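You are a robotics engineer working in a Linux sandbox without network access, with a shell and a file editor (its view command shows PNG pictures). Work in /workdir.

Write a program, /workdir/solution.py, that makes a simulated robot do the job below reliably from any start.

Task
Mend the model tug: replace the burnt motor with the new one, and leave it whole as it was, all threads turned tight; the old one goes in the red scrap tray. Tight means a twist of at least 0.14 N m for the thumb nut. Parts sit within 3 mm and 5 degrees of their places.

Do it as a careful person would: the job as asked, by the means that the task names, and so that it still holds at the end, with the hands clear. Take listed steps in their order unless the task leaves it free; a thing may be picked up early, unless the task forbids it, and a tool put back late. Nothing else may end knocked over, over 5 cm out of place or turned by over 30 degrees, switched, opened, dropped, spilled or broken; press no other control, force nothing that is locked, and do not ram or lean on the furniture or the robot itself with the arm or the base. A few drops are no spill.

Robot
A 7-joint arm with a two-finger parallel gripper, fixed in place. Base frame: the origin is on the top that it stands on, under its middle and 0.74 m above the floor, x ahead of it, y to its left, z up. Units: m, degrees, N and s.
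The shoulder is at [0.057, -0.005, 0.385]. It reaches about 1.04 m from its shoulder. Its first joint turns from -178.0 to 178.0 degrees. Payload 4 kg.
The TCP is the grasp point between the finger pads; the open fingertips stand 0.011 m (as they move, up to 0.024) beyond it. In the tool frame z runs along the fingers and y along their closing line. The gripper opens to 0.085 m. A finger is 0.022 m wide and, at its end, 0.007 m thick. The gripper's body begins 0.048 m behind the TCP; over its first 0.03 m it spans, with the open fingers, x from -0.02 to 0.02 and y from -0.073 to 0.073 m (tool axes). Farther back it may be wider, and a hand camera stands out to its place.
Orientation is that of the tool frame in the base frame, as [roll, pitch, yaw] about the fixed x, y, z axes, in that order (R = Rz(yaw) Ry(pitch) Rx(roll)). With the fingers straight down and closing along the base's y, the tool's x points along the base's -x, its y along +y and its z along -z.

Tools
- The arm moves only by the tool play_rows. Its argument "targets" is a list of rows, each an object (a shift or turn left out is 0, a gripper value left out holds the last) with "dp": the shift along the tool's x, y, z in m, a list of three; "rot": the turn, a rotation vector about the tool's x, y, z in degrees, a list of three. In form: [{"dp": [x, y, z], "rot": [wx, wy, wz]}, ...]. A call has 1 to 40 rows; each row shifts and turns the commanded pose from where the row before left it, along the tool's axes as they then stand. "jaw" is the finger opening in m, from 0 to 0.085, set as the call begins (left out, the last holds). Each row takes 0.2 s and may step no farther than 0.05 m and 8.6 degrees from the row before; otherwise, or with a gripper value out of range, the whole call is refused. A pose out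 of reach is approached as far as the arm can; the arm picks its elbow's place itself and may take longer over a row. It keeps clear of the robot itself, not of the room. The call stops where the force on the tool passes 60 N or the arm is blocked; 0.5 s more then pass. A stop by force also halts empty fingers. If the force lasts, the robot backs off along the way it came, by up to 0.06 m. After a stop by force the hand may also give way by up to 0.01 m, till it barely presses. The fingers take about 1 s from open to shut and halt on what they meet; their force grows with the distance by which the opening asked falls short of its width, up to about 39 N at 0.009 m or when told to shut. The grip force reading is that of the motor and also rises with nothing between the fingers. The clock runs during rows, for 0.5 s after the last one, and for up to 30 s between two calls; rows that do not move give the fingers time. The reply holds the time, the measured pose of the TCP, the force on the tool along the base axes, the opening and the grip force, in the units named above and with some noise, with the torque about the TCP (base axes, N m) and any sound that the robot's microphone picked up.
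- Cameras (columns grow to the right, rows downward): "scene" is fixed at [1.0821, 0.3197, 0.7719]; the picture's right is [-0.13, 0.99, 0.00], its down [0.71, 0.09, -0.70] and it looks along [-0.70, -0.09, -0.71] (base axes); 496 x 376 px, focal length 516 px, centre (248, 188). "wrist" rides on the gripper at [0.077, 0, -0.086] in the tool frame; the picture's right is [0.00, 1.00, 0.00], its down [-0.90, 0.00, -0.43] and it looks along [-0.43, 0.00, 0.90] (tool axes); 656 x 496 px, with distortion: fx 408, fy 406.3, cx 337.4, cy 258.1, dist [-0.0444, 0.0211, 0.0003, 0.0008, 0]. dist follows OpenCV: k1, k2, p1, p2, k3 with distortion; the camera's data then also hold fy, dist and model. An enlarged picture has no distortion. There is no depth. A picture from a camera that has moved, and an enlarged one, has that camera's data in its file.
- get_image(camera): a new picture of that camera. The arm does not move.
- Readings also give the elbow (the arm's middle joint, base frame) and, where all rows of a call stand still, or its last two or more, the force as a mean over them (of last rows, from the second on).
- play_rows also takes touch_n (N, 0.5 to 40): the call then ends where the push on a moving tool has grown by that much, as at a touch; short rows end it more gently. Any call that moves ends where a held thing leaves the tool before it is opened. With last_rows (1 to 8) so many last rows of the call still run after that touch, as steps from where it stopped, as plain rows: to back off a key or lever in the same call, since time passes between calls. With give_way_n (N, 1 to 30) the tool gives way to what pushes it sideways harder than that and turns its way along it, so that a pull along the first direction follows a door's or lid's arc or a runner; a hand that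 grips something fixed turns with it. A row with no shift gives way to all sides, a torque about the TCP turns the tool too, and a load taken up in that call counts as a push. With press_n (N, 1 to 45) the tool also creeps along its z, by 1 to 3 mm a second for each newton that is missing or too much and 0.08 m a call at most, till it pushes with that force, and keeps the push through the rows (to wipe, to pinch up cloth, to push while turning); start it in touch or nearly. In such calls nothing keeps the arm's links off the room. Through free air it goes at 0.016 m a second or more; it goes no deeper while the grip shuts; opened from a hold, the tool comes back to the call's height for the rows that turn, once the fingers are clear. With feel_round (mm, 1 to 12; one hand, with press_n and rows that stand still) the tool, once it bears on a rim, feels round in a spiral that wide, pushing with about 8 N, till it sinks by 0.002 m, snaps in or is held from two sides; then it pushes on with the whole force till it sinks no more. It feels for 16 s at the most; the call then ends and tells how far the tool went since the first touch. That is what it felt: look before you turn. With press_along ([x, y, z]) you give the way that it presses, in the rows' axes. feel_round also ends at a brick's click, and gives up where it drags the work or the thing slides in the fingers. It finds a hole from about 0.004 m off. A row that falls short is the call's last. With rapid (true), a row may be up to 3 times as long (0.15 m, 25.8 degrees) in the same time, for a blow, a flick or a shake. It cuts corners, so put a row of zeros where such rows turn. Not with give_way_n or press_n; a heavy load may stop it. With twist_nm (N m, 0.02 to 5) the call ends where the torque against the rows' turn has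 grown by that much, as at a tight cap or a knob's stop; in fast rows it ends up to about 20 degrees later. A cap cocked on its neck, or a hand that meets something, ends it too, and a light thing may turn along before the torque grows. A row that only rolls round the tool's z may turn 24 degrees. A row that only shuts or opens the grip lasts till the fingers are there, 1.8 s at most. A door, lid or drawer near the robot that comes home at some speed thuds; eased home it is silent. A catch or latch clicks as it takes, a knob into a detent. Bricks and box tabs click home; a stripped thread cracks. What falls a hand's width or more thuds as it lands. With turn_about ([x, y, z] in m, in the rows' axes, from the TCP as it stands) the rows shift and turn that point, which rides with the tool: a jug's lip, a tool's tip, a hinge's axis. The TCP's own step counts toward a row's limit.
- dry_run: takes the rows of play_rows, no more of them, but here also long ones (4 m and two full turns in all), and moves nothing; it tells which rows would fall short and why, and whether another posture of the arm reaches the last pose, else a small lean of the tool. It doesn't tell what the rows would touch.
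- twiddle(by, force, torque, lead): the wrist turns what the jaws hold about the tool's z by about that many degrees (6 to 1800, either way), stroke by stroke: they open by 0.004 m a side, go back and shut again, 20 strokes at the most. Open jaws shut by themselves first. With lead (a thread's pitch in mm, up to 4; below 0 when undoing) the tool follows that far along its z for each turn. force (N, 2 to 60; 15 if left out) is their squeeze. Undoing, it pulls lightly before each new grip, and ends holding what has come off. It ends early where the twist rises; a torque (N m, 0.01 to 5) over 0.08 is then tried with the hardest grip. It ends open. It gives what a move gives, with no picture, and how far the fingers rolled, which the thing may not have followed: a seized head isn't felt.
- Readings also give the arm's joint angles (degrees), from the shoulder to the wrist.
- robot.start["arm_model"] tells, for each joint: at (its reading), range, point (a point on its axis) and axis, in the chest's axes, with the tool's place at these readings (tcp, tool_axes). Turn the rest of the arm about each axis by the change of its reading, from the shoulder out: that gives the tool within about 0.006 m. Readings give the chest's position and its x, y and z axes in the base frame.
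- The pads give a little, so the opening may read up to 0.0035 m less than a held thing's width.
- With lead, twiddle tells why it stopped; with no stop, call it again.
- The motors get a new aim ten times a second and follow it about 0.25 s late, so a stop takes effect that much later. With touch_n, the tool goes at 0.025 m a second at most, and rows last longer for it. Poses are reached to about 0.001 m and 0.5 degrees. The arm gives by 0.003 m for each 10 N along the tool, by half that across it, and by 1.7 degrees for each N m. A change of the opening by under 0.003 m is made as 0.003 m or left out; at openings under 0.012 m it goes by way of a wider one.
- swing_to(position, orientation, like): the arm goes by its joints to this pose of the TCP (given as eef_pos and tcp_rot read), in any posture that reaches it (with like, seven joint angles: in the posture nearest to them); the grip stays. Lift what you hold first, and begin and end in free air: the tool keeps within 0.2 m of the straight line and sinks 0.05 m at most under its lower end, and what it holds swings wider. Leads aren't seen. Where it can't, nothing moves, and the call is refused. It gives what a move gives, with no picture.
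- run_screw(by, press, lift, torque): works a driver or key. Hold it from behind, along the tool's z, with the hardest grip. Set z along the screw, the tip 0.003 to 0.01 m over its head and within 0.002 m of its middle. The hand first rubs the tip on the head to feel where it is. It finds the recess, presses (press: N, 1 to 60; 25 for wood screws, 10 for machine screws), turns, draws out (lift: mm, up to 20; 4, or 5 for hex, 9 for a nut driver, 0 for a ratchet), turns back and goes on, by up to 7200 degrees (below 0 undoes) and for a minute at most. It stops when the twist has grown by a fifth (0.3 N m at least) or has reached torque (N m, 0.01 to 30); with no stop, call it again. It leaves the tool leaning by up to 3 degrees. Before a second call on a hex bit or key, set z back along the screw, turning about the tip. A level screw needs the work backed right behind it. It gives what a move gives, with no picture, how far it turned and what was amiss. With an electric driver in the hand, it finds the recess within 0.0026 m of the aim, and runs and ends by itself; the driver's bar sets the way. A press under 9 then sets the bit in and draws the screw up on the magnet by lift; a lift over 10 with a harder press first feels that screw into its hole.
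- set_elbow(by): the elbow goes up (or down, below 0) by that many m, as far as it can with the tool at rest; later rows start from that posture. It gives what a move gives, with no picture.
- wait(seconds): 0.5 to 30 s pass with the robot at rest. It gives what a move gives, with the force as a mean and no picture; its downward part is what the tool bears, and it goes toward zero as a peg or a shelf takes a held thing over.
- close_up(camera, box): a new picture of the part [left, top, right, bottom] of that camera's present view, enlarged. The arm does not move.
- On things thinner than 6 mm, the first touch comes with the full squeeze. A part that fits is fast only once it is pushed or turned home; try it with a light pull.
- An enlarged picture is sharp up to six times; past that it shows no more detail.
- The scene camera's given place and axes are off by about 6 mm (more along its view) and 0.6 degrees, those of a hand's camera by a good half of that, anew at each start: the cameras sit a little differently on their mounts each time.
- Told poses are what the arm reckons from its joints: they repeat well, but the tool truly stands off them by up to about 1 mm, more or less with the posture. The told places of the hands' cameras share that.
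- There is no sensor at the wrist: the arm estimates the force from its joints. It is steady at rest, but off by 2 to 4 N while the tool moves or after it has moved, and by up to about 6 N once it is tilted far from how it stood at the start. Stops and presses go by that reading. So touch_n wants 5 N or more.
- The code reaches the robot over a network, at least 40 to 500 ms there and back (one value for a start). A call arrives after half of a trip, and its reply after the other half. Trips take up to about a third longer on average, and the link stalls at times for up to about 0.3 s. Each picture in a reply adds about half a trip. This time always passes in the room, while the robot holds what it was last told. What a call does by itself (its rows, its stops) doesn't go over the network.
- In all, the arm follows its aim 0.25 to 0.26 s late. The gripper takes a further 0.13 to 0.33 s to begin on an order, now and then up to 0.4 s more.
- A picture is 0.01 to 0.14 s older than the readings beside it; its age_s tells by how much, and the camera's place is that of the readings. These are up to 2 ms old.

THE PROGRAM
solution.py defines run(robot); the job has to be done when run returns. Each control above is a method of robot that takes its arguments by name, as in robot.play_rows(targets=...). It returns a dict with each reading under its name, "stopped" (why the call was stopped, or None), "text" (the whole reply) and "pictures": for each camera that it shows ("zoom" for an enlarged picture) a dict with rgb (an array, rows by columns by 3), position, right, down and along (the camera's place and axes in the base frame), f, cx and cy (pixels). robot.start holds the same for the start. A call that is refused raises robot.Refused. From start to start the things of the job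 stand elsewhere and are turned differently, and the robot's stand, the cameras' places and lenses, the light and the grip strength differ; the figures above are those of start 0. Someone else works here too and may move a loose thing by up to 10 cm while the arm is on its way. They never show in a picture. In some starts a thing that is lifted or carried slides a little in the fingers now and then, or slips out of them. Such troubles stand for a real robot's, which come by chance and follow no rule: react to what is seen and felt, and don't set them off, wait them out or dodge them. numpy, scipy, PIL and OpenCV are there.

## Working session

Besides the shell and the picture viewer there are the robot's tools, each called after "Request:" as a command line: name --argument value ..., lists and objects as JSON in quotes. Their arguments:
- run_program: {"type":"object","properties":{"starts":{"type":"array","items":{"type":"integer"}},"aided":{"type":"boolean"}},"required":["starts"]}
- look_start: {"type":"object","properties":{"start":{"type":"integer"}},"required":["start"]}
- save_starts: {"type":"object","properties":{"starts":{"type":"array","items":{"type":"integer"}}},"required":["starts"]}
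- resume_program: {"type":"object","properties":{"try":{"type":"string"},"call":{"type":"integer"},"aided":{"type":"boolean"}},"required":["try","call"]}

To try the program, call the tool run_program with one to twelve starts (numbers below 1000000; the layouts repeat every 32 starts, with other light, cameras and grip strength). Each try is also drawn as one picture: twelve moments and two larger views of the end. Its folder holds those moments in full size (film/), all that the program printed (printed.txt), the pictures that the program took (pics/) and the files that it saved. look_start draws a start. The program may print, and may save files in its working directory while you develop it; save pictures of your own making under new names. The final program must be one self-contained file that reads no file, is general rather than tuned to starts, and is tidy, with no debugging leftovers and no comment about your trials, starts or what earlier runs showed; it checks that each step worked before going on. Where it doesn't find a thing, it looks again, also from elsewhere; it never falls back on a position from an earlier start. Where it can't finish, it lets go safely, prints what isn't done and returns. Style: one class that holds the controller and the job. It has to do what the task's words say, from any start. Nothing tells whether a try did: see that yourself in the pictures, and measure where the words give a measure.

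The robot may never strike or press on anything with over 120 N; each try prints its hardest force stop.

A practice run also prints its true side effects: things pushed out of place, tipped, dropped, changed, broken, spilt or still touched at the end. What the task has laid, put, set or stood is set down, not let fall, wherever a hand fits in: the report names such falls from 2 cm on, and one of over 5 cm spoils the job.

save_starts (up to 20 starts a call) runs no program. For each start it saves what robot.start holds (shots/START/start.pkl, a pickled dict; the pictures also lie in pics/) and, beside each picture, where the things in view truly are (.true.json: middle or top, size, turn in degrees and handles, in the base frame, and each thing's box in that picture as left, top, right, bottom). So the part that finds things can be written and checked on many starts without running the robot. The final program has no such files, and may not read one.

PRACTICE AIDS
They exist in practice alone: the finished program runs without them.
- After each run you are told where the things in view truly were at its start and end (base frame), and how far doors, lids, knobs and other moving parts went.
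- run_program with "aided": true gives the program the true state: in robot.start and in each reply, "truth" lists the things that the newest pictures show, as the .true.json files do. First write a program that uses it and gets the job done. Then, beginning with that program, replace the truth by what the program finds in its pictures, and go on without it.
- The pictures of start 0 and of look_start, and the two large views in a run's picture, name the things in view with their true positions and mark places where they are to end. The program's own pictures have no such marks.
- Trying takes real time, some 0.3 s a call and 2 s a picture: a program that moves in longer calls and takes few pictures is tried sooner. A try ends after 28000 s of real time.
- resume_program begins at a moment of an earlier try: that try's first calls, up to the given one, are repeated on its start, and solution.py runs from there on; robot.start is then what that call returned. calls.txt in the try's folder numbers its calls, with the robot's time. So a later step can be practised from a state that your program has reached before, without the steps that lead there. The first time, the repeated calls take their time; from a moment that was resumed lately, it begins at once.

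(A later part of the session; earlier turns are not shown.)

```bash
cd /workdir && sed -n 88,260p runs/041_start257/detail.txt | cut -c1-230
```

```text
 336.6 see_nut aft nut -> 0.001905  
 351.6 track #30 hull (0.1 -1.0 0.0|-0.0 -0.0 -0.1)  -> [0.757 (0.1 -1.2 0.0|-0.0 -0.0 0.1)]  
 351.6 see_nut aft nut -> 0.002618  
 365.2 track #31 hull (0.1 -1.2 0.0|-0.0 -0.0 0.1)  -> [0.7565 (-0.3 -1.6 0.0|-0.0 -0.0 0.1)]  
 365.2 see_nut aft nut -> 0.003302  
 380.1 track #32 hull (-0.3 -1.6 0.0|-0.0 -0.0 0.1)  -> [0.7641 (-0.2 -1.8 0.0|-0.0 -0.0 0.3)]  
 380.1 see_nut aft nut -> 0.004361  
 393.9 track #33 hull (-0.2 -1.8 0.0|-0.0 -0.0 0.3)  -> [0.7569 (-0.1 -2.1 0.0|-0.0 -0.0 0.3)]  
 393.9 see_nut aft nut -> 0.005344  
 402.5 take_up aft nut -> None  
 403.8 lift [0. 0. 0.] 7 -> False  
 403.8 unscrew aft nut -> None  cpu5
 403.8 plan aft nut aside -> [grip w20 c0 hull (-596.5 140.5 79.0|0.0 0.0 -74.7)]  
 405.3 STOP stopped in row 1: the held thing left the tool; the commanded pose is now the measured one
 408.8 travel (-86.0 -2.6 127.4|179.9 -0.3 122.1) !! InterruptedError('the aft nut slipped out of the fingers')
 408.8 put aft nut hull (-596.5 140.5 79.0|0.0 0.0 -74.7) !! InterruptedError('the aft nut slipped out of the fingers')
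 418.8 travel (-40.4 -14.5 280.0|180.0 0.0 -20.8) 0.085 -> None j3 -37 j5 20 j6 59 j7 -19 pred 0 
 418.8 seek [#34] aft nut  [. (0.0 -0.0 0.0|0.0 0.0 0.0)] -> [[0.887 (-39.8 -15.0 116.1|-0.0 0.0 0.3)] [0.7603 (-44.6 -13.1 112.2|2.6 33.1 -15.6)] [0.5801 (-40.9 -14.7 116.1|180.0 -0.0 -179.7)]]  cpu2
 426.6 travel (-39.8 -15.0 193.2|180.0 0.0 29.2) 0.085 -> None j3 -44 j5 37 j6 50 j7 16 pred 50 
 432.1 travel (-39.8 -15.0 193.2|180.0 0.0 -70.8) 0.085 -> None j3 -18 j5 15 j6 43 j7 -63 pred -50 
 432.1 seek [#35 #36] aft nut  [. (-39.8 -15.0 116.1|-0.0 0.0 0.3)] -> [[0.539 (-46.8 -17.8 109.8|-8.5 37.8 2.8)] [0.4769 (-45.8 -19.0 113.0|17.1 45.6 60.4)] [0.4122 (-43.8 -18.4 113.0|-3.1 47.9 91.3)]]  cpu5
 432.1 seek [#36 #35] aft nut  [. (-39.8 -15.0 116.1|-0.0 0.0 0.3)] -> [[0.4377 (-42.3 -8.4 113.0|-16.0 45.9 -93.4)] [0.4328 (-43.1 -8.5 113.0|0.5 48.0 -63.1)] [0.3598 (-40.4 -11.5 113.0|-5.3 47.8 -150.2)]]  cpu4
 432.1 track #36 hull (-0.1 -2.1 0.0|-0.0 -0.0 0.3)  -> [0.7781 (0.1 -1.9 0.0|-0.0 -0.0 0.4)]  
 432.1 track #36 clamp (-0.1 -2.1 99.0|-0.0 -0.0 0.3)  -> [0.8576 (-0.1 -2.3 99.0|-0.0 -0.0 -0.1)]  
 432.1 track #35 deckhouse (0.8 -139.9 35.6|0.0 -0.0 -15.3)  -> [0.5379 (0.1 -139.9 35.6|-0.0 0.0 -15.4)]  
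 432.1 track #36 fore nut (85.6 -1.5 79.0|0.0 -0.0 -89.7)  -> [0.745 (85.6 -1.2 79.0|0.0 -0.0 -89.7)]  
 432.1 locate aft nut -> None  cpu15
 446.0 travel (-40.0 -15.0 167.3|180.0 0.0 -70.7) 0.033 -> None j3 -16 j5 16 j6 39 j7 -64 pred -50 
 446.0 track #37 hull (-0.1 -2.1 0.0|-0.0 -0.0 0.3)  -> [0.7203 (-0.1 -1.9 0.0|-0.0 -0.0 0.4)]  
 446.0 see_nut aft nut -> 0.006143  
 449.3 lower (-40.0 -14.7 138.4|180.0 0.0 -70.7) [10 10] -> -0.0002423 [-0.4, 1.7, 0.9] 
 451.1 track #38 hull (-0.1 -1.9 0.0|-0.0 -0.0 0.4)  -> [0.7708 (-0.2 -1.8 0.0|-0.0 -0.0 0.4)]  
 451.1 see_nut aft nut -> 0.005803  
 467.1 track #39 hull (-0.2 -1.8 0.0|-0.0 -0.0 0.4)  -> [0.7671 (-0.3 -2.1 0.0|-0.0 -0.0 0.4)]  
 467.1 see_nut aft nut -> 0.006017  
 475.6 take_up aft nut -> None  
 476.8 lift [0. 0. 0.] 7 -> True  
 478.2 lower (-39.1 -14.5 140.8|-180.0 -0.1 -163.6) [10] -> 0.0047 [-0.5, 0.8, 0.8] 
 485.0 track #40 hull (-0.3 -2.1 0.0|-0.0 -0.0 0.4)  -> [0.7744 (-0.4 -2.0 0.0|-0.0 -0.0 0.4)]  
 485.0 see_nut aft nut -> 0.006017  
 493.6 take_up aft nut -> None  
 494.8 lift [0. 0. 0.] 7 -> True  
 494.8 lower (-40.1 -14.9 141.6|179.8 0.4 -162.2) [10] -> 0 [-1.7, 3.9, -0.6] 
 501.5 track #41 hull (-0.4 -2.0 0.0|-0.0 -0.0 0.4)  -> [0.7643 (-0.5 -2.1 0.0|-0.0 -0.0 0.5)]  
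 501.5 see_nut aft nut -> 0.005853  
 510.2 take_up aft nut -> None  
 511.4 lift [0. 0. 0.] 7 -> True  
 512.2 lower (-40.0 -14.9 141.2|-180.0 0.2 -163.5) [10] -> 0.0046 [-2.1, 1.1, 16.6] 
 519.7 track #42 hull (-0.5 -2.1 0.0|-0.0 -0.0 0.5)  -> [0.7649 (-0.6 -2.3 0.0|-0.0 -0.0 0.5)]  
 519.7 see_nut aft nut !! InterruptedError('the aft nut is not on its stud')
 519.7 unscrew aft nut !! InterruptedError('the aft nut is not on its stud')
 525.7 travel (-39.6 -17.9 280.0|180.0 0.0 -21.2) 0.085 -> None j3 39 j5 -21 j6 59 j7 20 pred -0 
 525.7 seek [#43] aft nut  [. (0.0 -0.0 0.0|0.0 0.0 0.0)] -> [[0.7914 (-29.3 -38.8 79.1|0.0 -0.0 0.3)] [0.7561 (-30.2 -38.9 79.1|180.0 -0.0 -179.7)] [0.6562 (-28.9 -38.1 82.0|2.4 48.0 -168.8)]]  cpu3
 533.6 travel (-29.3 -38.8 156.2|180.0 0.0 26.9) 0.085 -> None j3 22 j5 -22 j6 40 j7 70 pred 50 
 540.8 travel (-29.3 -38.8 156.2|180.0 0.0 -73.1) 0.085 -> None j3 47 j5 -44 j6 49 j7 -11 pred -50 
 540.8 seek [#44 #45] aft nut  [. (-29.3 -38.8 79.1|0.0 -0.0 0.3)] -> [[0.6842 (-30.0 -38.6 79.1|-180.0 -0.0 -179.7)] [0.4228 (-27.3 -37.8 82.0|-15.0 46.2 86.2)] [0.4138 (-31.4 -38.5 83.0|3.1 90.0 0.0)]]  cpu3
 540.8 seek [#45 #44] aft nut  [. (-29.3 -38.8 79.1|0.0 -0.0 0.3)] -> [[0.6842 (-30.0 -38.6 79.1|-180.0 -0.0 -179.7)] [0.4672 (-30.1 -39.3 83.0|90.7 90.0 0.0)] [0.4349 (-29.3 -41.6 82.0|-2.1 48.0 -73.5)]]  cpu4
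 540.8 track #45 hull (-0.6 -2.3 0.0|-0.0 -0.0 0.5)  -> [0.725 (-0.3 -2.1 0.0|0.0 -0.0 0.4)]  
 540.8 track #45 clamp (-0.6 -2.3 99.0|-0.0 -0.0 0.5)  -> [0.853 (-0.2 -2.1 99.0|-0.0 -0.0 0.6)]  
 540.8 track #44 deckhouse (0.8 -139.9 35.6|0.0 -0.0 -15.3)  -> [0.5465 (0.1 -139.9 35.6|-0.0 0.0 -15.3)]  
 540.8 track #45 fore nut (85.1 -1.6 79.0|0.0 -0.0 -89.5)  -> [0.7151 (85.5 -1.2 79.0|0.0 -0.0 -89.5)]  
 540.8 locate aft nut -> None  cpu13
 540.8 plan aft nut aside -> [grip w21 c24 None (-150.0 -110.0 21.0|-90.0 -15.0 -0.0)]  cpu4
 562.0 SHORT row 1
 562.8 travel (-46.1 -99.7 147.8|-180.0 -45.0 75.3) 0.029 -> None j3 -6 j5 -31 j6 74 j7 144 pred 127 
 562.8 track #46 hull (-0.6 -2.3 0.0|-0.0 -0.0 0.5)  -> [0.7074 (-0.7 -1.8 0.0|0.0 -0.0 0.4)]  
 562.8 track #46 aft nut (-30.1 -38.0 79.1|180.0 -0.0 -179.7)  -> [0.8093 (-30.1 -38.4 79.1|180.0 -0.0 -179.7)]  
 569.7 lower (-33.6 -51.6 98.3|-180.0 -45.0 75.3) [10 10] -> -0.0002042 [-1.7, 0.4, 1.9] 
 573.6 track #47 aft nut (-30.1 -38.4 79.1|180.0 -0.0 -179.7)  -> [0.919 (-29.7 -38.5 79.1|180.0 -0.0 -179.7)]  
 573.6 take_up aft nut -> None  
 576.4 STOP stopped in row 10: the held thing left the tool; the commanded pose is now the measured one
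 579.9 lift [-0. -0.  0.] 14 !! InterruptedError('the aft nut slipped out of the fingers')
 579.9 pick aft nut grip w21 c24 !! InterruptedError('the aft nut slipped out of the fingers')
 588.0 travel (-35.1 -57.5 280.0|180.0 0.0 -25.6) 0.085 -> None j3 31 j5 -17 j6 60 j7 16 pred 0 
 588.0 seek [#48] aft nut  [. (0.0 -0.0 0.0|0.0 0.0 0.0)] -> [[0.8307 (-30.1 -44.0 79.1|180.0 0.0 -179.7)] [0.7747 (-29.2 -44.6 79.1|0.0 -0.0 0.3)] [0.6165 (-32.1 -42.6 82.0|1.9 48.0 -30.4)]]  cpu2
 595.3 travel (-30.1 -44.0 156.2|180.0 0.0 26.2) 0.085 -> None j3 14 j5 -14 j6 39 j7 63 pred 50 
 602.4 travel (-30.1 -44.0 156.2|180.0 0.0 -73.8) 0.085 -> None j3 39 j5 -37 j6 46 j7 -17 pred -50 
 602.4 seek [#49 #50] aft nut  [. (-30.1 -44.0 79.1|180.0 0.0 -179.7)] -> [[0.6892 (-30.3 -44.1 79.1|180.0 -0.0 -179.7)] [0.4666 (-32.4 -43.8 82.0|6.9 47.6 25.4)] [0.3882 (-31.1 -44.2 83.0|-40.0 90.0 0.0)]]  cpu4
 602.4 seek [#50 #49] aft nut  [. (-30.1 -44.0 79.1|180.0 0.0 -179.7)] -> [[0.689 (-30.3 -44.1 79.1|180.0 -0.0 -179.7)] [0.4395 (-28.6 -46.3 82.0|-3.0 47.9 -161.5)] [0.4184 (-30.3 -46.5 82.0|-1.8 48.0 -90.0)]]  cpu4
 602.4 track #50 hull (-0.7 -1.8 0.0|0.0 -0.0 0.4)  -> [0.685 (-0.1 -2.2 0.0|0.0 0.0 0.4)]  
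 602.4 track #50 clamp (-0.7 -1.8 99.0|0.0 -0.0 0.4)  -> [0.8521 (-0.0 -1.9 99.0|0.0 -0.0 0.5)]  
 602.4 track #49 deckhouse (0.8 -139.9 35.6|0.0 -0.0 -15.3)  -> [0.6078 (-0.1 -140.3 35.6|-0.0 0.0 -15.3)]  
 602.4 track #50 fore nut (85.0 -1.1 79.0|-0.0 0.0 -89.6)  -> [0.7149 (85.8 -1.1 79.0|-0.0 0.0 -89.6)]  
 602.4 locate aft nut -> None  cpu14
 602.4 plan aft nut aside -> [grip w21 c23 None (-150.0 -110.0 21.0|-90.0 30.0 15.0)]  cpu3
 624.3 SHORT row 1
 625.1 travel (-27.6 -56.7 133.3|-180.0 -45.0 102.3) 0.029 -> None j3 -10 j5 -17 j6 87 j7 148 pred 144 
 625.1 track #51 hull (-0.7 -1.8 0.0|0.0 -0.0 0.4)  -> [0.78 (-0.8 -1.8 0.0|0.0 0.0 0.5)]  
 625.1 track #51 aft nut (-30.4 -44.2 79.1|-180.0 -0.0 162.4)  -> [0.9435 (-30.4 -44.0 79.1|-180.0 -0.0 162.4)]  
 628.0 lower (-27.6 -56.7 98.3|-180.0 -45.0 102.4) [10 10] -> -0.0005604 [-2.2, -0.2, 0.3] 
 631.9 track #52 aft nut (-30.4 -44.0 79.1|-180.0 -0.0 162.4)  -> [0.9234 (-31.1 -43.9 79.1|-180.0 -0.0 162.4)]  
 631.9 take_up aft nut -> None  
 634.0 lift [0. 0. 0.] 14 -> False  
 634.0 pick aft nut grip w21 c23 -> None  
 638.7 STOP stopped in row 17: the held thing left the tool; the commanded pose is now the measured one
 642.2 travel (-145.5 -129.3 59.9|180.0 45.1 -75.0) !! InterruptedError('the aft nut slipped out of the fingers')
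 642.2 put aft nut None (-150.0 -110.0 21.0|-90.0 30.0 15.0) !! InterruptedError('the aft nut slipped out of the fingers')
 647.9 travel (-98.8 -86.7 280.0|180.0 0.0 -32.9) 0.085 -> None j3 37 j5 -18 j6 57 j7 18 pred 0 
 647.9 seek [#53] aft nut  [. (0.0 -0.0 0.0|0.0 0.0 0.0)] -> [[0.6462 (-48.7 -83.8 21.0|135.3 90.0 0.0)] [0.6289 (-51.7 -86.9 21.0|-45.3 90.0 0.0)] [0.5525 (-50.1 -87.3 17.1|180.0 -0.0 -179.7)]]  cpu2
 655.8 travel (-48.7 -83.8 138.1|180.0 0.0 20.7) 0.085 -> None j3 18 j5 -19 j6 38 j7 67 pred 50 
 661.9 travel (-48.7 -83.8 138.1|180.0 -0.0 -49.3) 0.085 -> None j3 35 j5 -37 j6 43 j7 13 pred -20 
 661.9 seek [#54 #55] aft nut  [. (-48.7 -83.8 21.0|135.3 90.0 0.0)] -> [[0.5114 (-51.7 -87.2 21.0|-46.6 90.0 0.0)] [0.3802 (-51.5 -85.4 20.0|16.6 45.7 33.4)] [0.3653 (-50.9 -84.2 20.0|3.1 47.9 -48.8)]]  cpu2
 661.9 seek [#55 #54] aft nut  [. (-48.7 -83.8 21.0|135.3 90.0 0.0)] -> [[0.415 (-41.0 -46.7 83.0|89.0 90.0 0.0)] [0.3949 (-41.0 -50.3 82.0|-14.7 46.2 69.7)] [0.3756 (-60.8 -40.5 82.0|4.3 47.9 85.7)]]  cpu5
 661.9 track #54 clamp (-0.8 -1.8 99.0|0.0 0.0 0.5)  -> [0.7545 (0.2 -2.0 99.0|0.0 0.0 0.3)]  
 661.9 track #54 deckhouse (0.8 -139.9 35.6|0.0 -0.0 -15.3)  -> [0.6577 (0.3 -141.0 35.6|-0.0 -0.0 -14.7)]  
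 661.9 track #54 funnel (-28.1 -131.8 81.1|0.0 -0.0 -15.3)  -> [0.8044 (-28.6 -132.8 81.1|0.0 -0.0 -15.3)]  
 661.9 locate aft nut -> None  cpu12
 661.9 plan aft nut aside -> None  cpu3
 661.9 plan_drag aft nut -> [(-57.1 -80.8 57.3|180.0 15.0 -59.7) [-0.1 -0.   0. ]]  
 678.2 travel (-57.1 -80.8 127.3|180.0 15.0 -59.7) -> None j3 35 j5 -36 j6 63 j7 3 pred -26 
 684.2 lower (-57.1 -80.8 57.3|180.0 15.0 -59.7) [8 8] 0.004 -> -0.0009144 [1.0, -0.8, 1.6] 
 690.7 drag aft nut -> None  
 694.5 travel (-117.3 -111.5 221.0|180.0 0.0 -37.2) 0.085 -> None j3 36 j5 -24 j6 49 j7 23 pred -0 
 694.5 seek [#56] aft nut  [. (0.0 -0.0 0.0|0.0 0.0 0.0)] -> [[0.5854 (-127.3 -21.9 82.0|13.3 46.6 95.1)] [0.5849 (-60.4 -90.4 19.6|-7.4 52.4 59.5)] [0.5773 (-127.7 -18.0 82.0|-1.3 48.0 63.6)]]  cpu3
 701.2 travel (-127.3 -21.9 159.1|180.0 0.0 23.2) 0.085 -> None j3 16 j5 -17 j6 30 j7 66 pred 50 
 708.3 travel (-127.3 -21.9 159.1|180.0 0.0 -76.8) 0.085 -> None j3 42 j5 -40 j6 37 j7 -9 pred -50 
 708.3 seek [#57 #58] aft nut  [. (-127.3 -21.9 82.0|13.3 46.6 95.1)] -> [[0.6501 (-61.3 -90.8 19.7|30.1 45.5 104.8)] [0.6475 (-61.4 -90.6 20.0|-15.0 46.2 44.2)] [0.6444 (-61.3 -90.7 20.0|2.7 47.9 69.5)]]  cpu3
 708.3 seek [#58 #57] aft nut  [. (-127.3 -21.9 82.0|13.3 46.6 95.1)] -> [[0.6573 (-61.4 -90.6 20.0|-1.0 48.0 63.0)] [0.655 (-61.4 -90.6 20.0|16.9 45.6 87.8)] [0.4988 (-60.3 -89.3 18.5|2.8 -5.8 0.1)]]  cpu2
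 708.3 track #58 new motor (-187.1 30.0 19.9|-0.0 0.0 -37.3)  -> [0.7128 (-187.0 30.1 19.9|-0.0 0.0 -37.1)]  
 708.3 locate aft nut -> None  cpu10
 708.3 plan aft nut aside -> None  cpu6
 708.3 plan_drag aft nut -> [(-68.3 -91.2 57.3|180.0 15.0 -29.7) [-0.1 -0.   0. ]]  
 726.6 travel (-68.3 -91.2 127.3|180.0 15.0 -29.7) -> None j3 30 j5 -25 j6 61 j7 22 pred 1 
 732.2 lower (-68.3 -91.2 57.3|180.0 15.0 -29.7) [8 8] 0.004 -> -0.0004991 [-1.3, 0.1, 6.0] 
 738.5 drag aft nut -> None  
 742.2 travel (-127.0 -114.9 220.0|180.0 0.0 -38.4) 0.085 -> None j3 36 j5 -24 j6 48 j7 23 pred -0 
 742.2 seek [#59] aft nut  [. (0.0 -0.0 0.0|0.0 0.0 0.0)] -> [[0.8898 (-63.8 -94.7 15.6|12.2 -0.5 0.2)] [0.681 (-63.9 -94.9 17.2|167.7 -0.0 -179.7)] [0.6519 (-65.3 -93.4 10.0|1.3 48.0 -1.7)]]  cpu2
 748.7 travel (-63.8 -94.7 132.7|180.0 0.0 18.6) 0.085 -> None j3 16 j5 -18 j6 37 j7 66 pred 50 
 756.2 travel (-63.8 -94.7 92.7|180.0 0.0 -81.4) 0.085 -> None j3 36 j5 -46 j6 40 j7 -10 pred -50 
 756.2 seek [#60 #61] aft nut  [. (-63.8 -94.7 15.6|12.2 -0.5 0.2)] -> [[0.5188 (-64.1 -96.3 17.1|-0.0 -0.0 0.3)] [0.3404 (-64.2 -95.4 20.0|-5.0 47.8 -75.5)] [0.3116 (-64.4 -95.6 20.0|3.6 47.9 -49.1)]]  cpu4
 756.2 seek [#61 #60] aft nut  [. (-63.8 -94.7 15.6|12.2 -0.5 0.2)] -> [[0.5177 (-64.0 -96.3 17.1|-0.0 -0.0 0.3)] [0.375 (-66.4 -95.9 21.0|13.8 90.0 0.0)] [0.3571 (-63.6 -91.9 20.0|19.5 44.8 -63.3)]]  cpu4
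 756.2 track #61 funnel (-28.1 -131.8 81.1|0.0 -0.0 -15.3)  -> [0.6695 (-28.9 -136.6 81.1|0.0 -0.0 -15.3)]  
 756.2 locate aft nut -> None  cpu13
 756.2 bring aft nut aside -> None  cpu103
 756.2 plan clamp aside -> [grip w44 c0 None (-210.0 -100.0 14.1|0.0 0.0 -45.0)]  
 770.9 travel (-0.8 -1.8 153.6|-180.0 0.0 0.5) 0.06 -> None j3 22 j5 -22 j6 43 j7 37 pred 18 
 770.9 track #62 hull (-0.8 -1.8 0.0|0.0 0.0 0.5)  -> [0.7383 (-0.6 -1.7 0.0|0.0 0.0 0.3)]  
 770.9 track #62 clamp (-0.6 -1.7 99.0|0.0 0.0 0.3)  -> [0.8898 (-0.3 -1.5 99.0|0.0 -0.0 0.4)]  
 776.3 lower (-0.3 -1.5 118.6|-180.0 -0.0 0.4) [10 10] -> -0.0008413 [-0.3, -0.3, 0.0] 
 779.8 track #63 clamp (-0.3 -1.5 99.0|0.0 -0.0 0.4)  -> [0.821 (-0.5 -2.5 99.0|0.0 -0.0 0.1)]  
 779.8 take_up clamp -> None  
 782.0 lift [0. 0. 0.] 14 -> False  
 782.0 pick clamp grip w44 c0 -> None  
 786.5 travel (-209.3 -99.7 59.0|-179.9 0.0 -44.8) -> None j3 12 j5 -45 j6 12 j7 45 pred 0 
 786.5 lower (-209.3 -99.7 59.0|-179.9 0.0 -44.8) [8 8] -> 0.00085 [-0.1, 0.8, -0.7] 
 786.5 track_held #64 clamp (-210.6 -99.4 39.9|-0.1 0.4 -44.8)  -> [0.8423 (-210.4 -99.2 39.9|-0.1 0.4 -44.8)]  
 790.6 lower (-209.5 -99.9 34.0|-179.9 0.0 -44.8) [7 7] 0.004 -> 0.0002505 [-0.5, 1.1, -0.3] 
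 792.8 track #65 clamp (-210.0 -100.0 14.1|0.0 0.0 -45.0)  -> [0.8773 (-209.6 -101.2 14.1|0.0 0.0 -45.3)]  
 792.8 put clamp None (-210.0 -100.0 14.1|0.0 0.0 -45.0) -> None  
 792.8 bring clamp aside -> None  cpu2
 792.8 plan burnt motor tray -> [grip w24 c0 tray (-510.5 140.9 23.9|0.0 0.0 0.3)]  
 798.1 travel (-0.6 -1.7 139.2|-180.0 0.0 0.3) 0.04 -> None j3 20 j5 -21 j6 40 j7 36 pred 18 
 798.1 track #66 hull (-0.6 -1.7 0.0|0.0 0.0 0.3)  -> [0.7866 (-0.7 -2.0 0.0|0.0 0.0 0.3)]  
 798.1 track #66 burnt motor (-0.7 -2.0 85.0|0.0 0.0 0.3)  -> [0.7156 (-0.4 -2.2 85.0|0.0 -0.0 0.2)]  
 803.6 lower (-0.4 -2.2 104.2|-180.0 -0.0 0.2) [10 10] -> -5.383e-05 [0.0, 0.6, 0.3] 
 805.0 track #67 burnt motor (-0.4 -2.2 85.0|0.0 -0.0 0.2)  -> [0.5936 (-0.2 -2.1 85.0|0.0 -0.0 0.1)]  
 805.0 take_up burnt motor -> None  
 807.3 lift [0. 0. 0.] 14 -> False  
 807.3 pick burnt motor grip w24 c0 -> None  
 812.1 travel (234.7 51.0 68.0|179.8 -0.1 -0.1) -> None j3 22 j5 -23 j6 67 j7 17 pred 8 
 812.1 lower (234.7 51.0 68.0|179.8 -0.1 -0.1) [8 8] -> 0.0006 [0.4, 0.8, -0.9] 
 812.1 track #68 tray (234.8 50.7 0.0|0.0 0.0 -0.0)  -> [0.6822 (236.0 50.7 0.0|0.0 0.0 0.1)]  
 812.1 track_held #68 burnt motor (234.3 51.2 49.5|0.2 -0.2 0.1)  -> [0.5562 (234.6 50.6 49.5|0.1 -0.9 0.1)]  
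 816.3 lower (235.8 51.6 43.0|179.9 0.6 0.1) [7 7] 0.004 -> -1.974e-05 [-0.2, 1.6, 4.5] 
 819.5 track #69 tray (236.0 50.7 0.0|0.0 0.0 0.1)  -> [0.6386 (235.7 50.9 0.0|0.0 -0.0 0.2)]  
 819.5 track #69 burnt motor (236.0 50.7 23.9|0.0 0.0 0.1)  -> [0.6088 (236.2 51.2 23.9|0.0 -0.0 -0.1)]  
 819.5 put burnt motor tray (-510.5 140.9 23.9|0.0 0.0 0.3) -> None  
 819.5 bring burnt motor tray -> None  cpu2
 819.5 plan new motor seat -> [grip w24 c0 hull (-510.5 140.9 85.0|0.0 0.0 0.3)]  
 827.6 travel (-187.1 30.0 74.1|180.0 0.0 -37.3) 0.04 -> None j3 2 j5 -45 j6 2 j7 30 pred -15 
 827.6 track #70 new motor (-187.1 30.0 19.9|-0.0 0.0 -37.3)  -> [0.7234 (-187.3 29.7 19.9|-0.0 0.0 -37.3)]  
 833.1 lower (-187.3 29.7 39.1|180.0 -0.0 -37.3) [10 10] -> -0.0008538 [0.1, 0.8, 0.9] 
 837.1 track #71 new motor (-187.3 29.7 19.9|-0.0 0.0 -37.3)  -> [0.7186 (-188.3 28.5 19.9|-0.0 -0.0 -37.5)]  
```

```bash
cd /workdir && sed -n 305,400p runs/041_start257/detail.txt | cut -c1-250
```

```text
 902.3 travel (39.8 12.0 154.5|179.8 0.1 -14.7) -> None j3 25 j5 -23 j6 47 j7 19 pred -0 
 902.3 lower (39.8 12.0 154.5|179.8 0.1 -14.7) [8 8] -> 4.723e-12 [0.4, 2.2, 0.2] 
 902.3 track #82 hull (-0.5 -1.6 0.0|0.0 0.0 0.2)  -> [0.6712 (-0.5 -1.8 0.0|0.0 0.0 0.3)]  
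 902.3 track_held #82 fore nut (39.5 12.5 134.0|0.0 -0.3 -89.8)  -> [0.8014 (39.4 12.5 133.4|0.0 -0.3 -89.7)]  
 906.5 lower (40.0 11.7 145.1|179.8 0.1 -14.7) [8 8] -> 0.0001447 [0.7, 0.4, 0.6] 
 906.5 track #83 hull (-0.5 -1.8 0.0|0.0 0.0 0.3)  -> [0.7037 (-0.5 -1.8 0.0|0.0 0.0 0.3)]  
 906.5 track_held #83 fore nut (39.8 11.8 124.1|0.0 -0.2 -89.8)  -> [0.8204 (39.8 11.8 124.1|0.0 -0.2 -89.8)]  
 911.9 lower (40.0 11.8 137.1|179.8 0.1 -14.6) [8 20] 0.004 -> -0.0005552 [0.3, 0.8, 1.4] 
 914.2 track #84 hull (-0.5 -1.8 0.0|0.0 0.0 0.3)  -> [0.6922 (-0.8 -1.7 0.0|0.0 0.0 0.3)]  
 914.2 track #84 fore nut (39.2 11.5 116.0|-0.0 0.0 -89.7)  -> [0.839 (39.5 11.6 116.0|-0.0 0.0 -89.7)]  
 914.2 put fore nut hull (-470.6 154.1 116.0|0.0 0.0 -89.7) -> None  cpu2
 914.2 bring fore nut seat -> None  cpu2
 917.2 travel (39.6 11.9 167.3|180.0 0.0 -15.1) 0.033 -> None j3 24 j5 -22 j6 49 j7 19 pred 0 
 917.2 track #85 hull (-0.8 -1.7 0.0|0.0 0.0 0.3)  -> [0.7107 (-0.4 -1.8 0.0|0.0 0.0 0.3)]  
 917.2 see_nut fore nut -> 0.005701  
 920.5 lower (39.9 11.8 138.0|180.0 0.0 -15.1) [10 10] -> -0.0006002 [0.6, 1.7, 0.8] 
 923.0 track #86 hull (-0.4 -1.8 0.0|0.0 0.0 0.3)  -> [0.5777 (-1.8 0.0 0.0|0.0 0.0 -0.1)]  
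 923.0 see_nut fore nut -> 0.008193  
 938.3 track #87 hull (-1.8 0.0 0.0|0.0 0.0 -0.1)  -> [0.6007 (-0.2 -1.5 0.0|0.0 0.0 0.2)]  
 938.3 see_nut fore nut -> 0.00512  
 954.6 track #88 hull (-0.2 -1.5 0.0|0.0 0.0 0.2)  -> [0.6214 (-0.3 -1.3 0.0|0.0 0.0 0.3)]  
 954.6 see_nut fore nut -> 0.004127  
 970.8 track #89 hull (-0.3 -1.3 0.0|0.0 0.0 0.3)  -> [0.6177 (-0.4 -1.7 0.0|-0.0 0.0 0.2)]  
 970.8 see_nut fore nut -> 0.003283  
 985.7 track #90 hull (-0.4 -1.7 0.0|-0.0 0.0 0.2)  -> [0.6145 (-0.1 -1.5 0.0|-0.0 0.0 0.3)]  
 985.7 see_nut fore nut -> 0.002485  
1002.4 track #91 hull (-0.1 -1.5 0.0|-0.0 0.0 0.3)  -> [0.6013 (0.2 -1.5 0.0|-0.0 0.0 0.2)]  
1002.4 see_nut fore nut -> 0.001748  
1018.9 track #92 hull (0.2 -1.5 0.0|-0.0 0.0 0.2)  -> [0.6381 (-0.7 -1.3 0.0|-0.0 0.0 0.4)]  
1018.9 see_nut fore nut -> 0.0007484  
1030.2 plan aft nut seat -> None  cpu6
1030.2 plan_drag aft nut -> [(-72.7 -97.5 48.3|180.0 0.0 -29.7) [-0.1  0.   0. ]]  
1043.8 STOP stopped in row 22: the held thing left the tool; the commanded pose is now the measured one
1043.8 travel (-72.7 -97.5 118.3|180.0 0.0 -29.7) !! InterruptedError('stopped in row 22: the held thing left the tool; the commanded pose is now the measured one')
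1043.8 drag aft nut !! InterruptedError('stopped in row 22: the held thing left the tool; the commanded pose is now the measured one')
1043.8 plan aft nut seat -> None  cpu6
1043.8 plan_drag aft nut -> [(-72.7 -97.5 48.3|180.0 0.0 -29.7) [-0.1  0.   0. ]]  
1054.0 travel (-72.7 -97.5 118.3|180.0 0.0 -29.7) -> None j3 39 j5 -44 j6 41 j7 42 pred 2 
1057.6 lower (-72.7 -97.5 48.3|180.0 0.0 -29.7) [8 8] 0.004 -> 0.05408 [0.1, -1.0, 1.2] 
1058.6 drag aft nut -> None  
1062.1 travel (-134.1 -96.6 220.0|180.0 0.0 -36.9) 0.085 -> None j3 50 j5 -33 j6 49 j7 33 pred -0 
1062.1 seek [#93] aft nut  [. (0.0 -0.0 0.0|0.0 0.0 0.0)] -> [[0.8003 (-91.4 -131.3 17.1|0.0 0.0 0.3)] [0.6291 (-15.5 -50.9 81.8|-5.4 35.4 -87.6)] [0.6066 (-12.7 -52.6 82.0|6.8 36.0 -151.8)]]  cpu2
1069.2 travel (-91.4 -131.3 94.2|180.0 0.0 12.8) 0.085 -> None j3 25 j5 -34 j6 34 j7 81 pred 50 
1076.3 travel (-102.0 -123.2 93.0|-176.5 -9.4 -57.5) 0.085 -> None j3 30 j5 -71 j6 23 j7 47 pred -19 
1076.3 seek [#94 #95] aft nut  [. (-91.4 -131.3 17.1|0.0 0.0 0.3)] -> [[0.3524 (-48.1 -156.7 107.7|-3.1 1.9 0.2)] [0.3353 (-41.0 -150.3 111.1|-179.4 88.8 -21.7)] [0.2971 (-51.2 -163.6 69.9|4.1 40.8 -135.0)]]  cpu2
1076.3 seek [#95 #94] aft nut  [. (-91.4 -131.3 17.1|0.0 0.0 0.3)] -> [[0.5651 (-91.7 -131.4 17.1|0.0 -0.0 0.3)] [0.3602 (-50.3 -158.3 70.6|-6.3 47.7 -107.9)] [0.3342 (-92.4 -127.8 20.0|16.1 45.9 -55.7)]]  cpu2
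1076.3 track #95 funnel (-28.9 -136.6 81.1|0.0 -0.0 -15.3)  -> [0.2449 (-39.1 -145.7 80.7|-0.0 -0.0 -15.3)]  
1076.3 locate aft nut -> None  cpu8
1085.4 travel (-28.9 -136.6 280.0|180.0 0.0 -33.4) 0.085 -> None j3 50 j5 -31 j6 68 j7 26 pred 0 
1085.4 seek [#96] funnel  [. (0.0 -0.0 0.0|0.0 0.0 0.0)] -> [[0.401 (-55.4 -164.5 78.4|-0.2 0.2 0.3)] [0.3792 (-69.0 -164.1 29.7|-0.6 -2.9 0.3)] [0.3418 (-221.1 16.7 23.7|119.8 90.0 0.0)]]  cpu2
1092.3 travel (-55.4 -164.5 166.3|180.0 0.0 12.3) 0.085 -> None j3 33 j5 -30 j6 50 j7 75 pred 50 
1099.4 travel (-55.4 -164.5 166.3|180.0 0.0 -87.7) 0.085 -> None j3 56 j5 -50 j6 60 j7 -10 pred -50 
1099.4 seek [#97 #98] funnel  [. (-55.4 -164.5 78.4|-0.2 0.2 0.3)] -> [[0.6057 (-54.6 -164.8 80.5|-0.1 0.1 0.3)] [0.249 (-75.2 -173.0 30.1|-0.0 -0.0 0.3)] [0.2485 (-60.6 -151.4 74.3|-63.2 90.0 0.0)]]  cpu3
1099.4 seek [#98 #97] funnel  [. (-55.4 -164.5 78.4|-0.2 0.2 0.3)] -> [[0.6059 (-54.7 -164.8 80.5|-0.1 0.0 0.3)] [0.2538 (-54.6 -149.2 80.7|-180.0 0.0 -179.7)] [0.2449 (-55.1 -156.3 74.3|-91.1 90.0 0.0)]]  cpu2
1099.4 track #98 deckhouse (0.8 -139.9 35.6|0.0 -0.0 -15.3)  -> [0.3543 (-8.2 -154.3 35.6|0.0 0.0 -27.2)]  
1099.4 track #97 aft nut (-91.7 -131.4 17.1|0.0 -0.0 0.3)  -> [0.4135 (-91.5 -131.4 17.1|-0.0 -0.0 0.3)]  
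1099.4 locate funnel -> None  cpu9
1110.0 travel (0.8 -139.9 235.6|180.0 0.0 -31.9) 0.085 -> None j3 47 j5 -35 j6 66 j7 27 pred -0 
1110.0 seek [#99] deckhouse  [. (0.0 -0.0 0.0|0.0 0.0 0.0)] -> [[0.3381 (-206.2 178.3 35.6|-0.0 -0.0 -179.9)] [0.2543 (-202.4 174.9 39.0|-90.0 0.0 0.1)] [0.2449 (-202.5 174.9 39.0|90.0 -0.0 -179.9)]]  cpu21
1133.8 travel (-50.0 -150.0 220.0|180.0 0.0 -36.0) 0.085 -> None j3 49 j5 -36 j6 61 j7 31 pred 0 
1133.8 seek [#100] deckhouse  [. (0.0 -0.0 0.0|0.0 0.0 0.0)] -> [[0.1037 (-403.6 -59.0 39.0|-90.0 -0.0 90.1)] [0.1031 (-403.6 -59.0 39.0|90.0 0.0 -89.9)] [0.1024 (-212.1 170.7 39.0|-90.0 -0.0 0.2)]]  cpu22
1158.3 travel (100.0 -150.0 220.0|180.0 0.0 -27.9) 0.085 -> None j3 45 j5 -37 j6 76 j7 20 pred -1 
1158.3 seek [#101] deckhouse  [. (0.0 -0.0 0.0|0.0 0.0 0.0)] -> [[0.3773 (-27.0 -172.4 34.5|180.0 0.0 147.9)] [0.2153 (-41.7 -64.5 135.4|45.1 -90.0 0.0)] [0.0445 (-148.3 -266.0 73.4|97.5 -90.0 0.0)]]  cpu16
1177.4 travel (-100.0 -150.0 220.0|180.0 0.0 -39.7) 0.085 -> None j3 50 j5 -36 j6 56 j7 33 pred 0 
1177.4 seek [#102] deckhouse  [. (0.0 -0.0 0.0|0.0 0.0 0.0)] -> [[0.256 (-403.6 0.8 39.0|90.0 0.0 -90.0)] [0.256 (-403.6 0.8 39.0|-90.0 -0.0 90.0)] [0.1639 (-253.3 177.7 35.6|0.0 0.0 -179.7)]]  cpu29
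1210.9 travel (120.9 -231.0 217.0|180.0 -10.0 -33.1) 0.085 -> None j3 44 j5 -42 j6 66 j7 22 pred -0 
1210.9 seek [#103] deckhouse  [. (0.0 -0.0 0.0|0.0 0.0 0.0)] -> [[0.5569 (-27.3 -177.6 34.5|-180.0 0.0 -27.1)] [0.5568 (-27.3 -177.6 34.5|180.0 -0.0 152.9)] [0.3743 (-96.1 -139.8 40.0|-176.6 1.2 -28.0)]]  cpu11
1226.1 travel (-34.0 56.9 217.0|175.0 -8.6 18.9) 0.085 -> None j3 35 j5 -30 j6 33 j7 60 pred 30 
1226.1 seek [#104] deckhouse  [. (0.0 -0.0 0.0|0.0 0.0 0.0)] -> [[0.3533 (11.9 222.4 39.0|90.0 -0.0 -92.8)] [0.3498 (7.1 175.4 73.4|-171.5 90.0 0.0)] [0.2516 (11.6 189.9 73.4|179.3 90.0 0.0)]]  cpu32
1258.0 travel (84.2 43.8 217.0|180.0 10.0 -10.3) 0.085 -> None j3 42 j5 -31 j6 80 j7 21 pred -0 
1258.0 seek [#105] deckhouse  [. (0.0 -0.0 0.0|0.0 0.0 0.0)] -> [[0.2767 (-406.1 -38.5 35.6|-0.0 -0.0 -89.8)] [0.2317 (-397.0 -38.1 39.0|-90.0 0.0 90.2)] [0.2317 (-397.0 -38.1 39.0|90.0 -0.0 -89.8)]]  cpu17
1278.6 travel (-50.0 50.0 220.0|180.0 0.0 17.2) 0.085 -> None j3 38 j5 -26 j6 48 j7 56 pred 30 
1278.6 seek [#106] deckhouse  [. (0.0 -0.0 0.0|0.0 0.0 0.0)] -> [[0.3513 (-408.6 80.7 35.6|-0.0 -0.0 -89.9)] [0.246 (-104.3 -207.1 35.6|0.0 0.0 -15.3)] [0.2326 (-114.1 -195.5 39.0|90.0 -0.0 -18.6)]]  cpu28
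1312.0 travel (-181.4 14.8 217.0|-175.0 -8.6 -55.6) 0.085 -> None j3 61 j5 -42 j6 27 j7 17 pred -30 
1312.0 seek [#107] deckhouse  [. (0.0 -0.0 0.0|0.0 0.0 0.0)] -> [[0.3454 (-150.5 187.4 73.4|-98.3 90.0 0.0)] [0.1748 (-402.3 -17.3 39.0|-90.0 -0.0 90.2)] [0.1742 (-402.3 -17.3 39.0|90.0 0.0 -89.8)]]  cpu20
1334.0 travel (-133.6 58.7 217.0|180.0 -10.0 -14.6) 0.085 -> None j3 47 j5 -35 j6 26 j7 37 pred -0 
1334.0 seek [#108] deckhouse  [. (0.0 -0.0 0.0|0.0 0.0 0.0)] -> [[0.3441 (-408.1 41.9 35.6|-0.0 -0.0 -89.8)] [0.203 (-404.7 38.7 39.0|90.0 0.0 -89.9)] [0.203 (-404.7 38.7 39.0|-90.0 -0.0 90.1)]]  cpu24
1361.5 travel (150.0 50.0 220.0|180.0 0.0 -8.6) 0.085 -> None j3 43 j5 -35 j6 73 j7 21 pred -0 
1361.5 seek [#109] deckhouse  [. (0.0 -0.0 0.0|0.0 0.0 0.0)] -> [[0.1692 (-132.4 177.4 73.4|64.7 -90.0 0.0)] [0.1383 (-151.2 175.9 73.4|-87.4 -90.0 0.0)] [0.04921 (-181.2 208.9 73.4|56.8 -90.0 0.0)]]  cpu9
1375.3 travel (-250.0 -150.0 220.0|180.0 -0.0 -55.4) 0.085 -> None j3 58 j5 -36 j6 47 j7 39 pred 0 
1375.3 seek [#110] deckhouse  [. (0.0 -0.0 0.0|0.0 0.0 0.0)] -> [[0.2608 (-324.8 173.6 39.0|90.0 0.0 -179.8)] [0.1434 (-350.2 171.7 73.4|-95.9 90.0 0.0)] [0.1201 (-350.4 171.6 73.4|-83.7 -90.0 0.0)]]  cpu14
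1396.0 travel (216.5 -40.9 217.0|180.0 -10.0 -15.3) 0.085 -> None j3 42 j5 -40 j6 67 j7 20 pred -0 
1396.0 seek [#111] deckhouse  [. (0.0 -0.0 0.0|0.0 0.0 0.0)] -> [[0.3323 (314.0 175.8 39.0|90.0 -0.0 -178.8)] [0.3134 (314.3 175.8 39.0|-90.0 0.0 1.2)] [0.1808 (287.1 174.7 73.4|-89.8 90.0 0.0)]]  cpu7
1406.7 travel (190.3 -216.6 207.9|180.0 -20.0 -29.2) 0.085 -> None j3 42 j5 -46 j6 54 j7 25 pred 0 
1406.7 seek [#112] deckhouse  [. (0.0 -0.0 0.0|0.0 0.0 0.0)] -> [[0.2667 (52.8 -241.4 73.4|-138.7 90.0 0.0)] [0.23 (64.5 -233.4 73.4|75.3 -90.0 0.0)] [0.2182 (6.8 -197.1 73.4|-153.6 90.0 0.0)]]  cpu8
1417.6 travel (283.5 -34.1 207.9|180.0 -20.0 -13.4) 0.085 -> None j3 41 j5 -44 j6 57 j7 22 pred 0 
1417.6 seek [#113] deckhouse  [. (0.0 -0.0 0.0|0.0 0.0 0.0)] -> [[0.476 (307.4 180.8 35.6|-0.0 -0.0 -179.8)] [0.327 (313.1 176.8 39.0|90.0 0.0 178.7)] [0.3214 (314.0 177.4 39.0|-90.0 -0.0 0.1)]]  cpu8
1431.7 travel (283.5 179.5 171.3|172.3 -6.4 53.4) 0.085 -> None j3 31 j5 -31 j6 67 j7 62 pred 50 
1438.5 travel (283.5 179.5 171.3|-172.3 -6.4 -47.4) 0.085 -> None j3 46 j5 -45 j6 70 j7 -33 pred -50 
1438.5 seek [#114 #115] deckhouse  [. (307.4 180.8 35.6|-0.0 -0.0 -179.8)] -> [[0.2412 (150.0 239.1 35.6|0.0 -0.0 124.5)] [0.1768 (149.4 247.8 39.0|90.0 -0.0 -57.3)] [0.1417 (103.1 291.9 35.6|0.0 -0.0 135.9)]]  cpu9
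1438.5 seek [#115 #114] deckhouse  [. (307.4 180.8 35.6|-0.0 -0.0 -179.8)] -> [[0.3078 (214.5 178.4 73.4|-89.6 -90.0 0.0)] [0.2984 (214.4 178.4 73.4|-90.5 90.0 0.0)] [0.2954 (404.4 117.6 73.4|0.2 90.0 0.0)]]  cpu10
1466.8 SHORT row 1
1467.6 travel (260.2 -206.1 193.2|180.0 -30.0 -26.0) 0.085 -> None j3 8 j5 -11 j6 33 j7 7 pred -0 
1467.6 seek [#116] deckhouse  [. (0.0 -0.0 0.0|0.0 0.0 0.0)] -> [[0.5571 (202.7 -236.1 39.0|-90.0 -0.0 -179.9)] [0.3591 (240.7 -241.0 73.4|90.2 -90.0 0.0)] [0.2382 (187.3 -235.3 73.4|-97.3 -90.0 0.0)]]  cpu8
1479.9 travel (182.0 -224.2 174.7|172.3 -6.4 20.4) 0.085 -> None j3 -1 j5 1 j6 63 j7 50 pred 50 
1486.4 travel (182.0 -224.2 174.7|-172.3 -6.4 -80.4) 0.085 -> None j3 16 j5 -16 j6 64 j7 -43 pred -50 
```

```bash
cd /workdir && grep -H "left the tool" -B3 runs/0{23,26,30,34,41}_start*/detail.txt 2>/dev/null | cut -c1-190 | head -80
```

```text
runs/026_start41/detail.txt- 399.0 take_up clamp -> None  
runs/026_start41/detail.txt- 401.2 lift [0. 0. 0.] 14 -> False  
runs/026_start41/detail.txt- 401.2 pick clamp grip w44 c0 -> None  
runs/026_start41/detail.txt: 404.1 STOP stopped in row 8: the held thing left the tool; the commanded pose is now the measured one
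--
runs/030_start131/detail.txt- 350.9 lift [0. 0. 0.] 7 -> False  
runs/030_start131/detail.txt- 350.9 unscrew aft nut -> None  cpu4
runs/030_start131/detail.txt- 350.9 plan aft nut aside -> [grip w20 c0 hull (-509.1 180.8 79.0|0.0 0.0 59.8)]  
runs/030_start131/detail.txt: 357.1 STOP stopped in row 25: the held thing left the tool; the commanded pose is now the measured one
--
runs/030_start131/detail.txt- 460.3 take_up burnt motor -> None  
runs/030_start131/detail.txt- 462.4 lift [0. 0. 0.] 14 -> False  
runs/030_start131/detail.txt- 462.4 pick burnt motor grip w24 c0 -> None  
runs/030_start131/detail.txt: 464.9 STOP stopped in row 5: the held thing left the tool; the commanded pose is now the measured one
--
runs/030_start138/detail.txt- 115.8 take_up deckhouse -> None  
runs/030_start138/detail.txt- 117.8 lift [0. 0. 0.] 14 -> False  
runs/030_start138/detail.txt- 117.8 pick deckhouse grip w58 c0 -> None  
runs/030_start138/detail.txt: 119.0 STOP stopped in row 2: the held thing left the tool; the commanded pose is now the measured one
--
runs/030_start155/detail.txt- 579.9 take_up fore nut -> None  
runs/030_start155/detail.txt- 582.2 lift [0. 0. 0.] 14 -> False  
runs/030_start155/detail.txt- 582.2 pick fore nut grip w21 c0 -> None  
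runs/030_start155/detail.txt: 583.5 STOP stopped in row 2: the held thing left the tool; the commanded pose is now the measured one
--
runs/034_start155/detail.txt- 128.8 take_up deckhouse -> None  
runs/034_start155/detail.txt- 131.1 lift [0. 0. 0.] 14 -> False  
runs/034_start155/detail.txt- 131.1 pick deckhouse grip w58 c0 -> None  
runs/034_start155/detail.txt: 134.3 STOP stopped in row 6: the held thing left the tool; the commanded pose is now the measured one
--
runs/041_start257/detail.txt- 403.8 lift [0. 0. 0.] 7 -> False  
runs/041_start257/detail.txt- 403.8 unscrew aft nut -> None  cpu5
runs/041_start257/detail.txt- 403.8 plan aft nut aside -> [grip w20 c0 hull (-596.5 140.5 79.0|0.0 0.0 -74.7)]  
runs/041_start257/detail.txt: 405.3 STOP stopped in row 1: the held thing left the tool; the commanded pose is now the measured one
--
runs/041_start257/detail.txt- 569.7 lower (-33.6 -51.6 98.3|-180.0 -45.0 75.3) [10 10] -> -0.0002042 [-1.7, 0.4, 1.9] 
runs/041_start257/detail.txt- 573.6 track #47 aft nut (-30.1 -38.4 79.1|180.0 -0.0 -179.7)  -> [0.919 (-29.7 -38.5 79.1|180.0 -0.0 -179.7)]  
runs/041_start257/detail.txt- 573.6 take_up aft nut -> None  
runs/041_start257/detail.txt: 576.4 STOP stopped in row 10: the held thing left the tool; the commanded pose is now the measured one
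--
runs/041_start257/detail.txt- 631.9 take_up aft nut -> None  
runs/041_start257/detail.txt- 634.0 lift [0. 0. 0.] 14 -> False  
runs/041_start257/detail.txt- 634.0 pick aft nut grip w21 c23 -> None  
runs/041_start257/detail.txt: 638.7 STOP stopped in row 17: the held thing left the tool; the commanded pose is now the measured one
--
runs/041_start257/detail.txt-1018.9 see_nut fore nut -> 0.0007484  
runs/041_start257/detail.txt-1030.2 plan aft nut seat -> None  cpu6
runs/041_start257/detail.txt-1030.2 plan_drag aft nut -> [(-72.7 -97.5 48.3|180.0 0.0 -29.7) [-0.1  0.   0. ]]  
runs/041_start257/detail.txt:1043.8 STOP stopped in row 22: the held thing left the tool; the commanded pose is now the measured one
runs/041_start257/detail.txt:1043.8 travel (-72.7 -97.5 118.3|180.0 0.0 -29.7) !! InterruptedError('stopped in row 22: the held thing left the tool; the commanded pose is now the measured on
runs/041_start257/detail.txt:1043.8 drag aft nut !! InterruptedError('stopped in row 22: the held thing left the tool; the commanded pose is now the measured one')
--
runs/041_start268/detail.txt- 405.2 lift [0. 0. 0.] 7 -> False  
runs/041_start268/detail.txt- 405.2 unscrew aft nut -> None  cpu5
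runs/041_start268/detail.txt- 405.2 plan aft nut aside -> [grip w20 c0 hull (-595.4 142.7 79.0|0.0 0.0 150.1)]  
runs/041_start268/detail.txt: 407.1 STOP stopped in row 1: the held thing left the tool; the commanded pose is now the measured one
--
runs/041_start284/detail.txt- 540.4 take_up clamp -> None  
runs/041_start284/detail.txt- 543.0 lift [0. 0. 0.] 14 -> False  
runs/041_start284/detail.txt- 543.0 pick clamp grip w44 c0 -> None  
runs/041_start284/detail.txt: 544.0 STOP stopped in row 2: the held thing left the tool; the commanded pose is now the measured one
--
runs/041_start287/detail.txt- 587.4 lower (-0.5 -0.3 150.9|-179.8 0.0 -0.2) [8 8] -> 0.00015 [-0.4, 2.0, -1.8] 
runs/041_start287/detail.txt- 587.4 track #50 hull (-0.3 -0.5 0.0|0.0 0.0 -0.1)  -> [0.7493 (-0.4 -0.4 0.0|0.0 0.0 -0.1)]  
runs/041_start287/detail.txt- 587.4 track_held #50 clamp (-0.2 -0.7 131.1|0.6 -0.1 -0.2)  -> [0.7782 (-0.4 -0.6 131.8|0.9 -0.6 -0.4)]  
runs/041_start287/detail.txt: 591.6 STOP stopped in row 1: the held thing left the tool; the commanded pose is now the measured one
```

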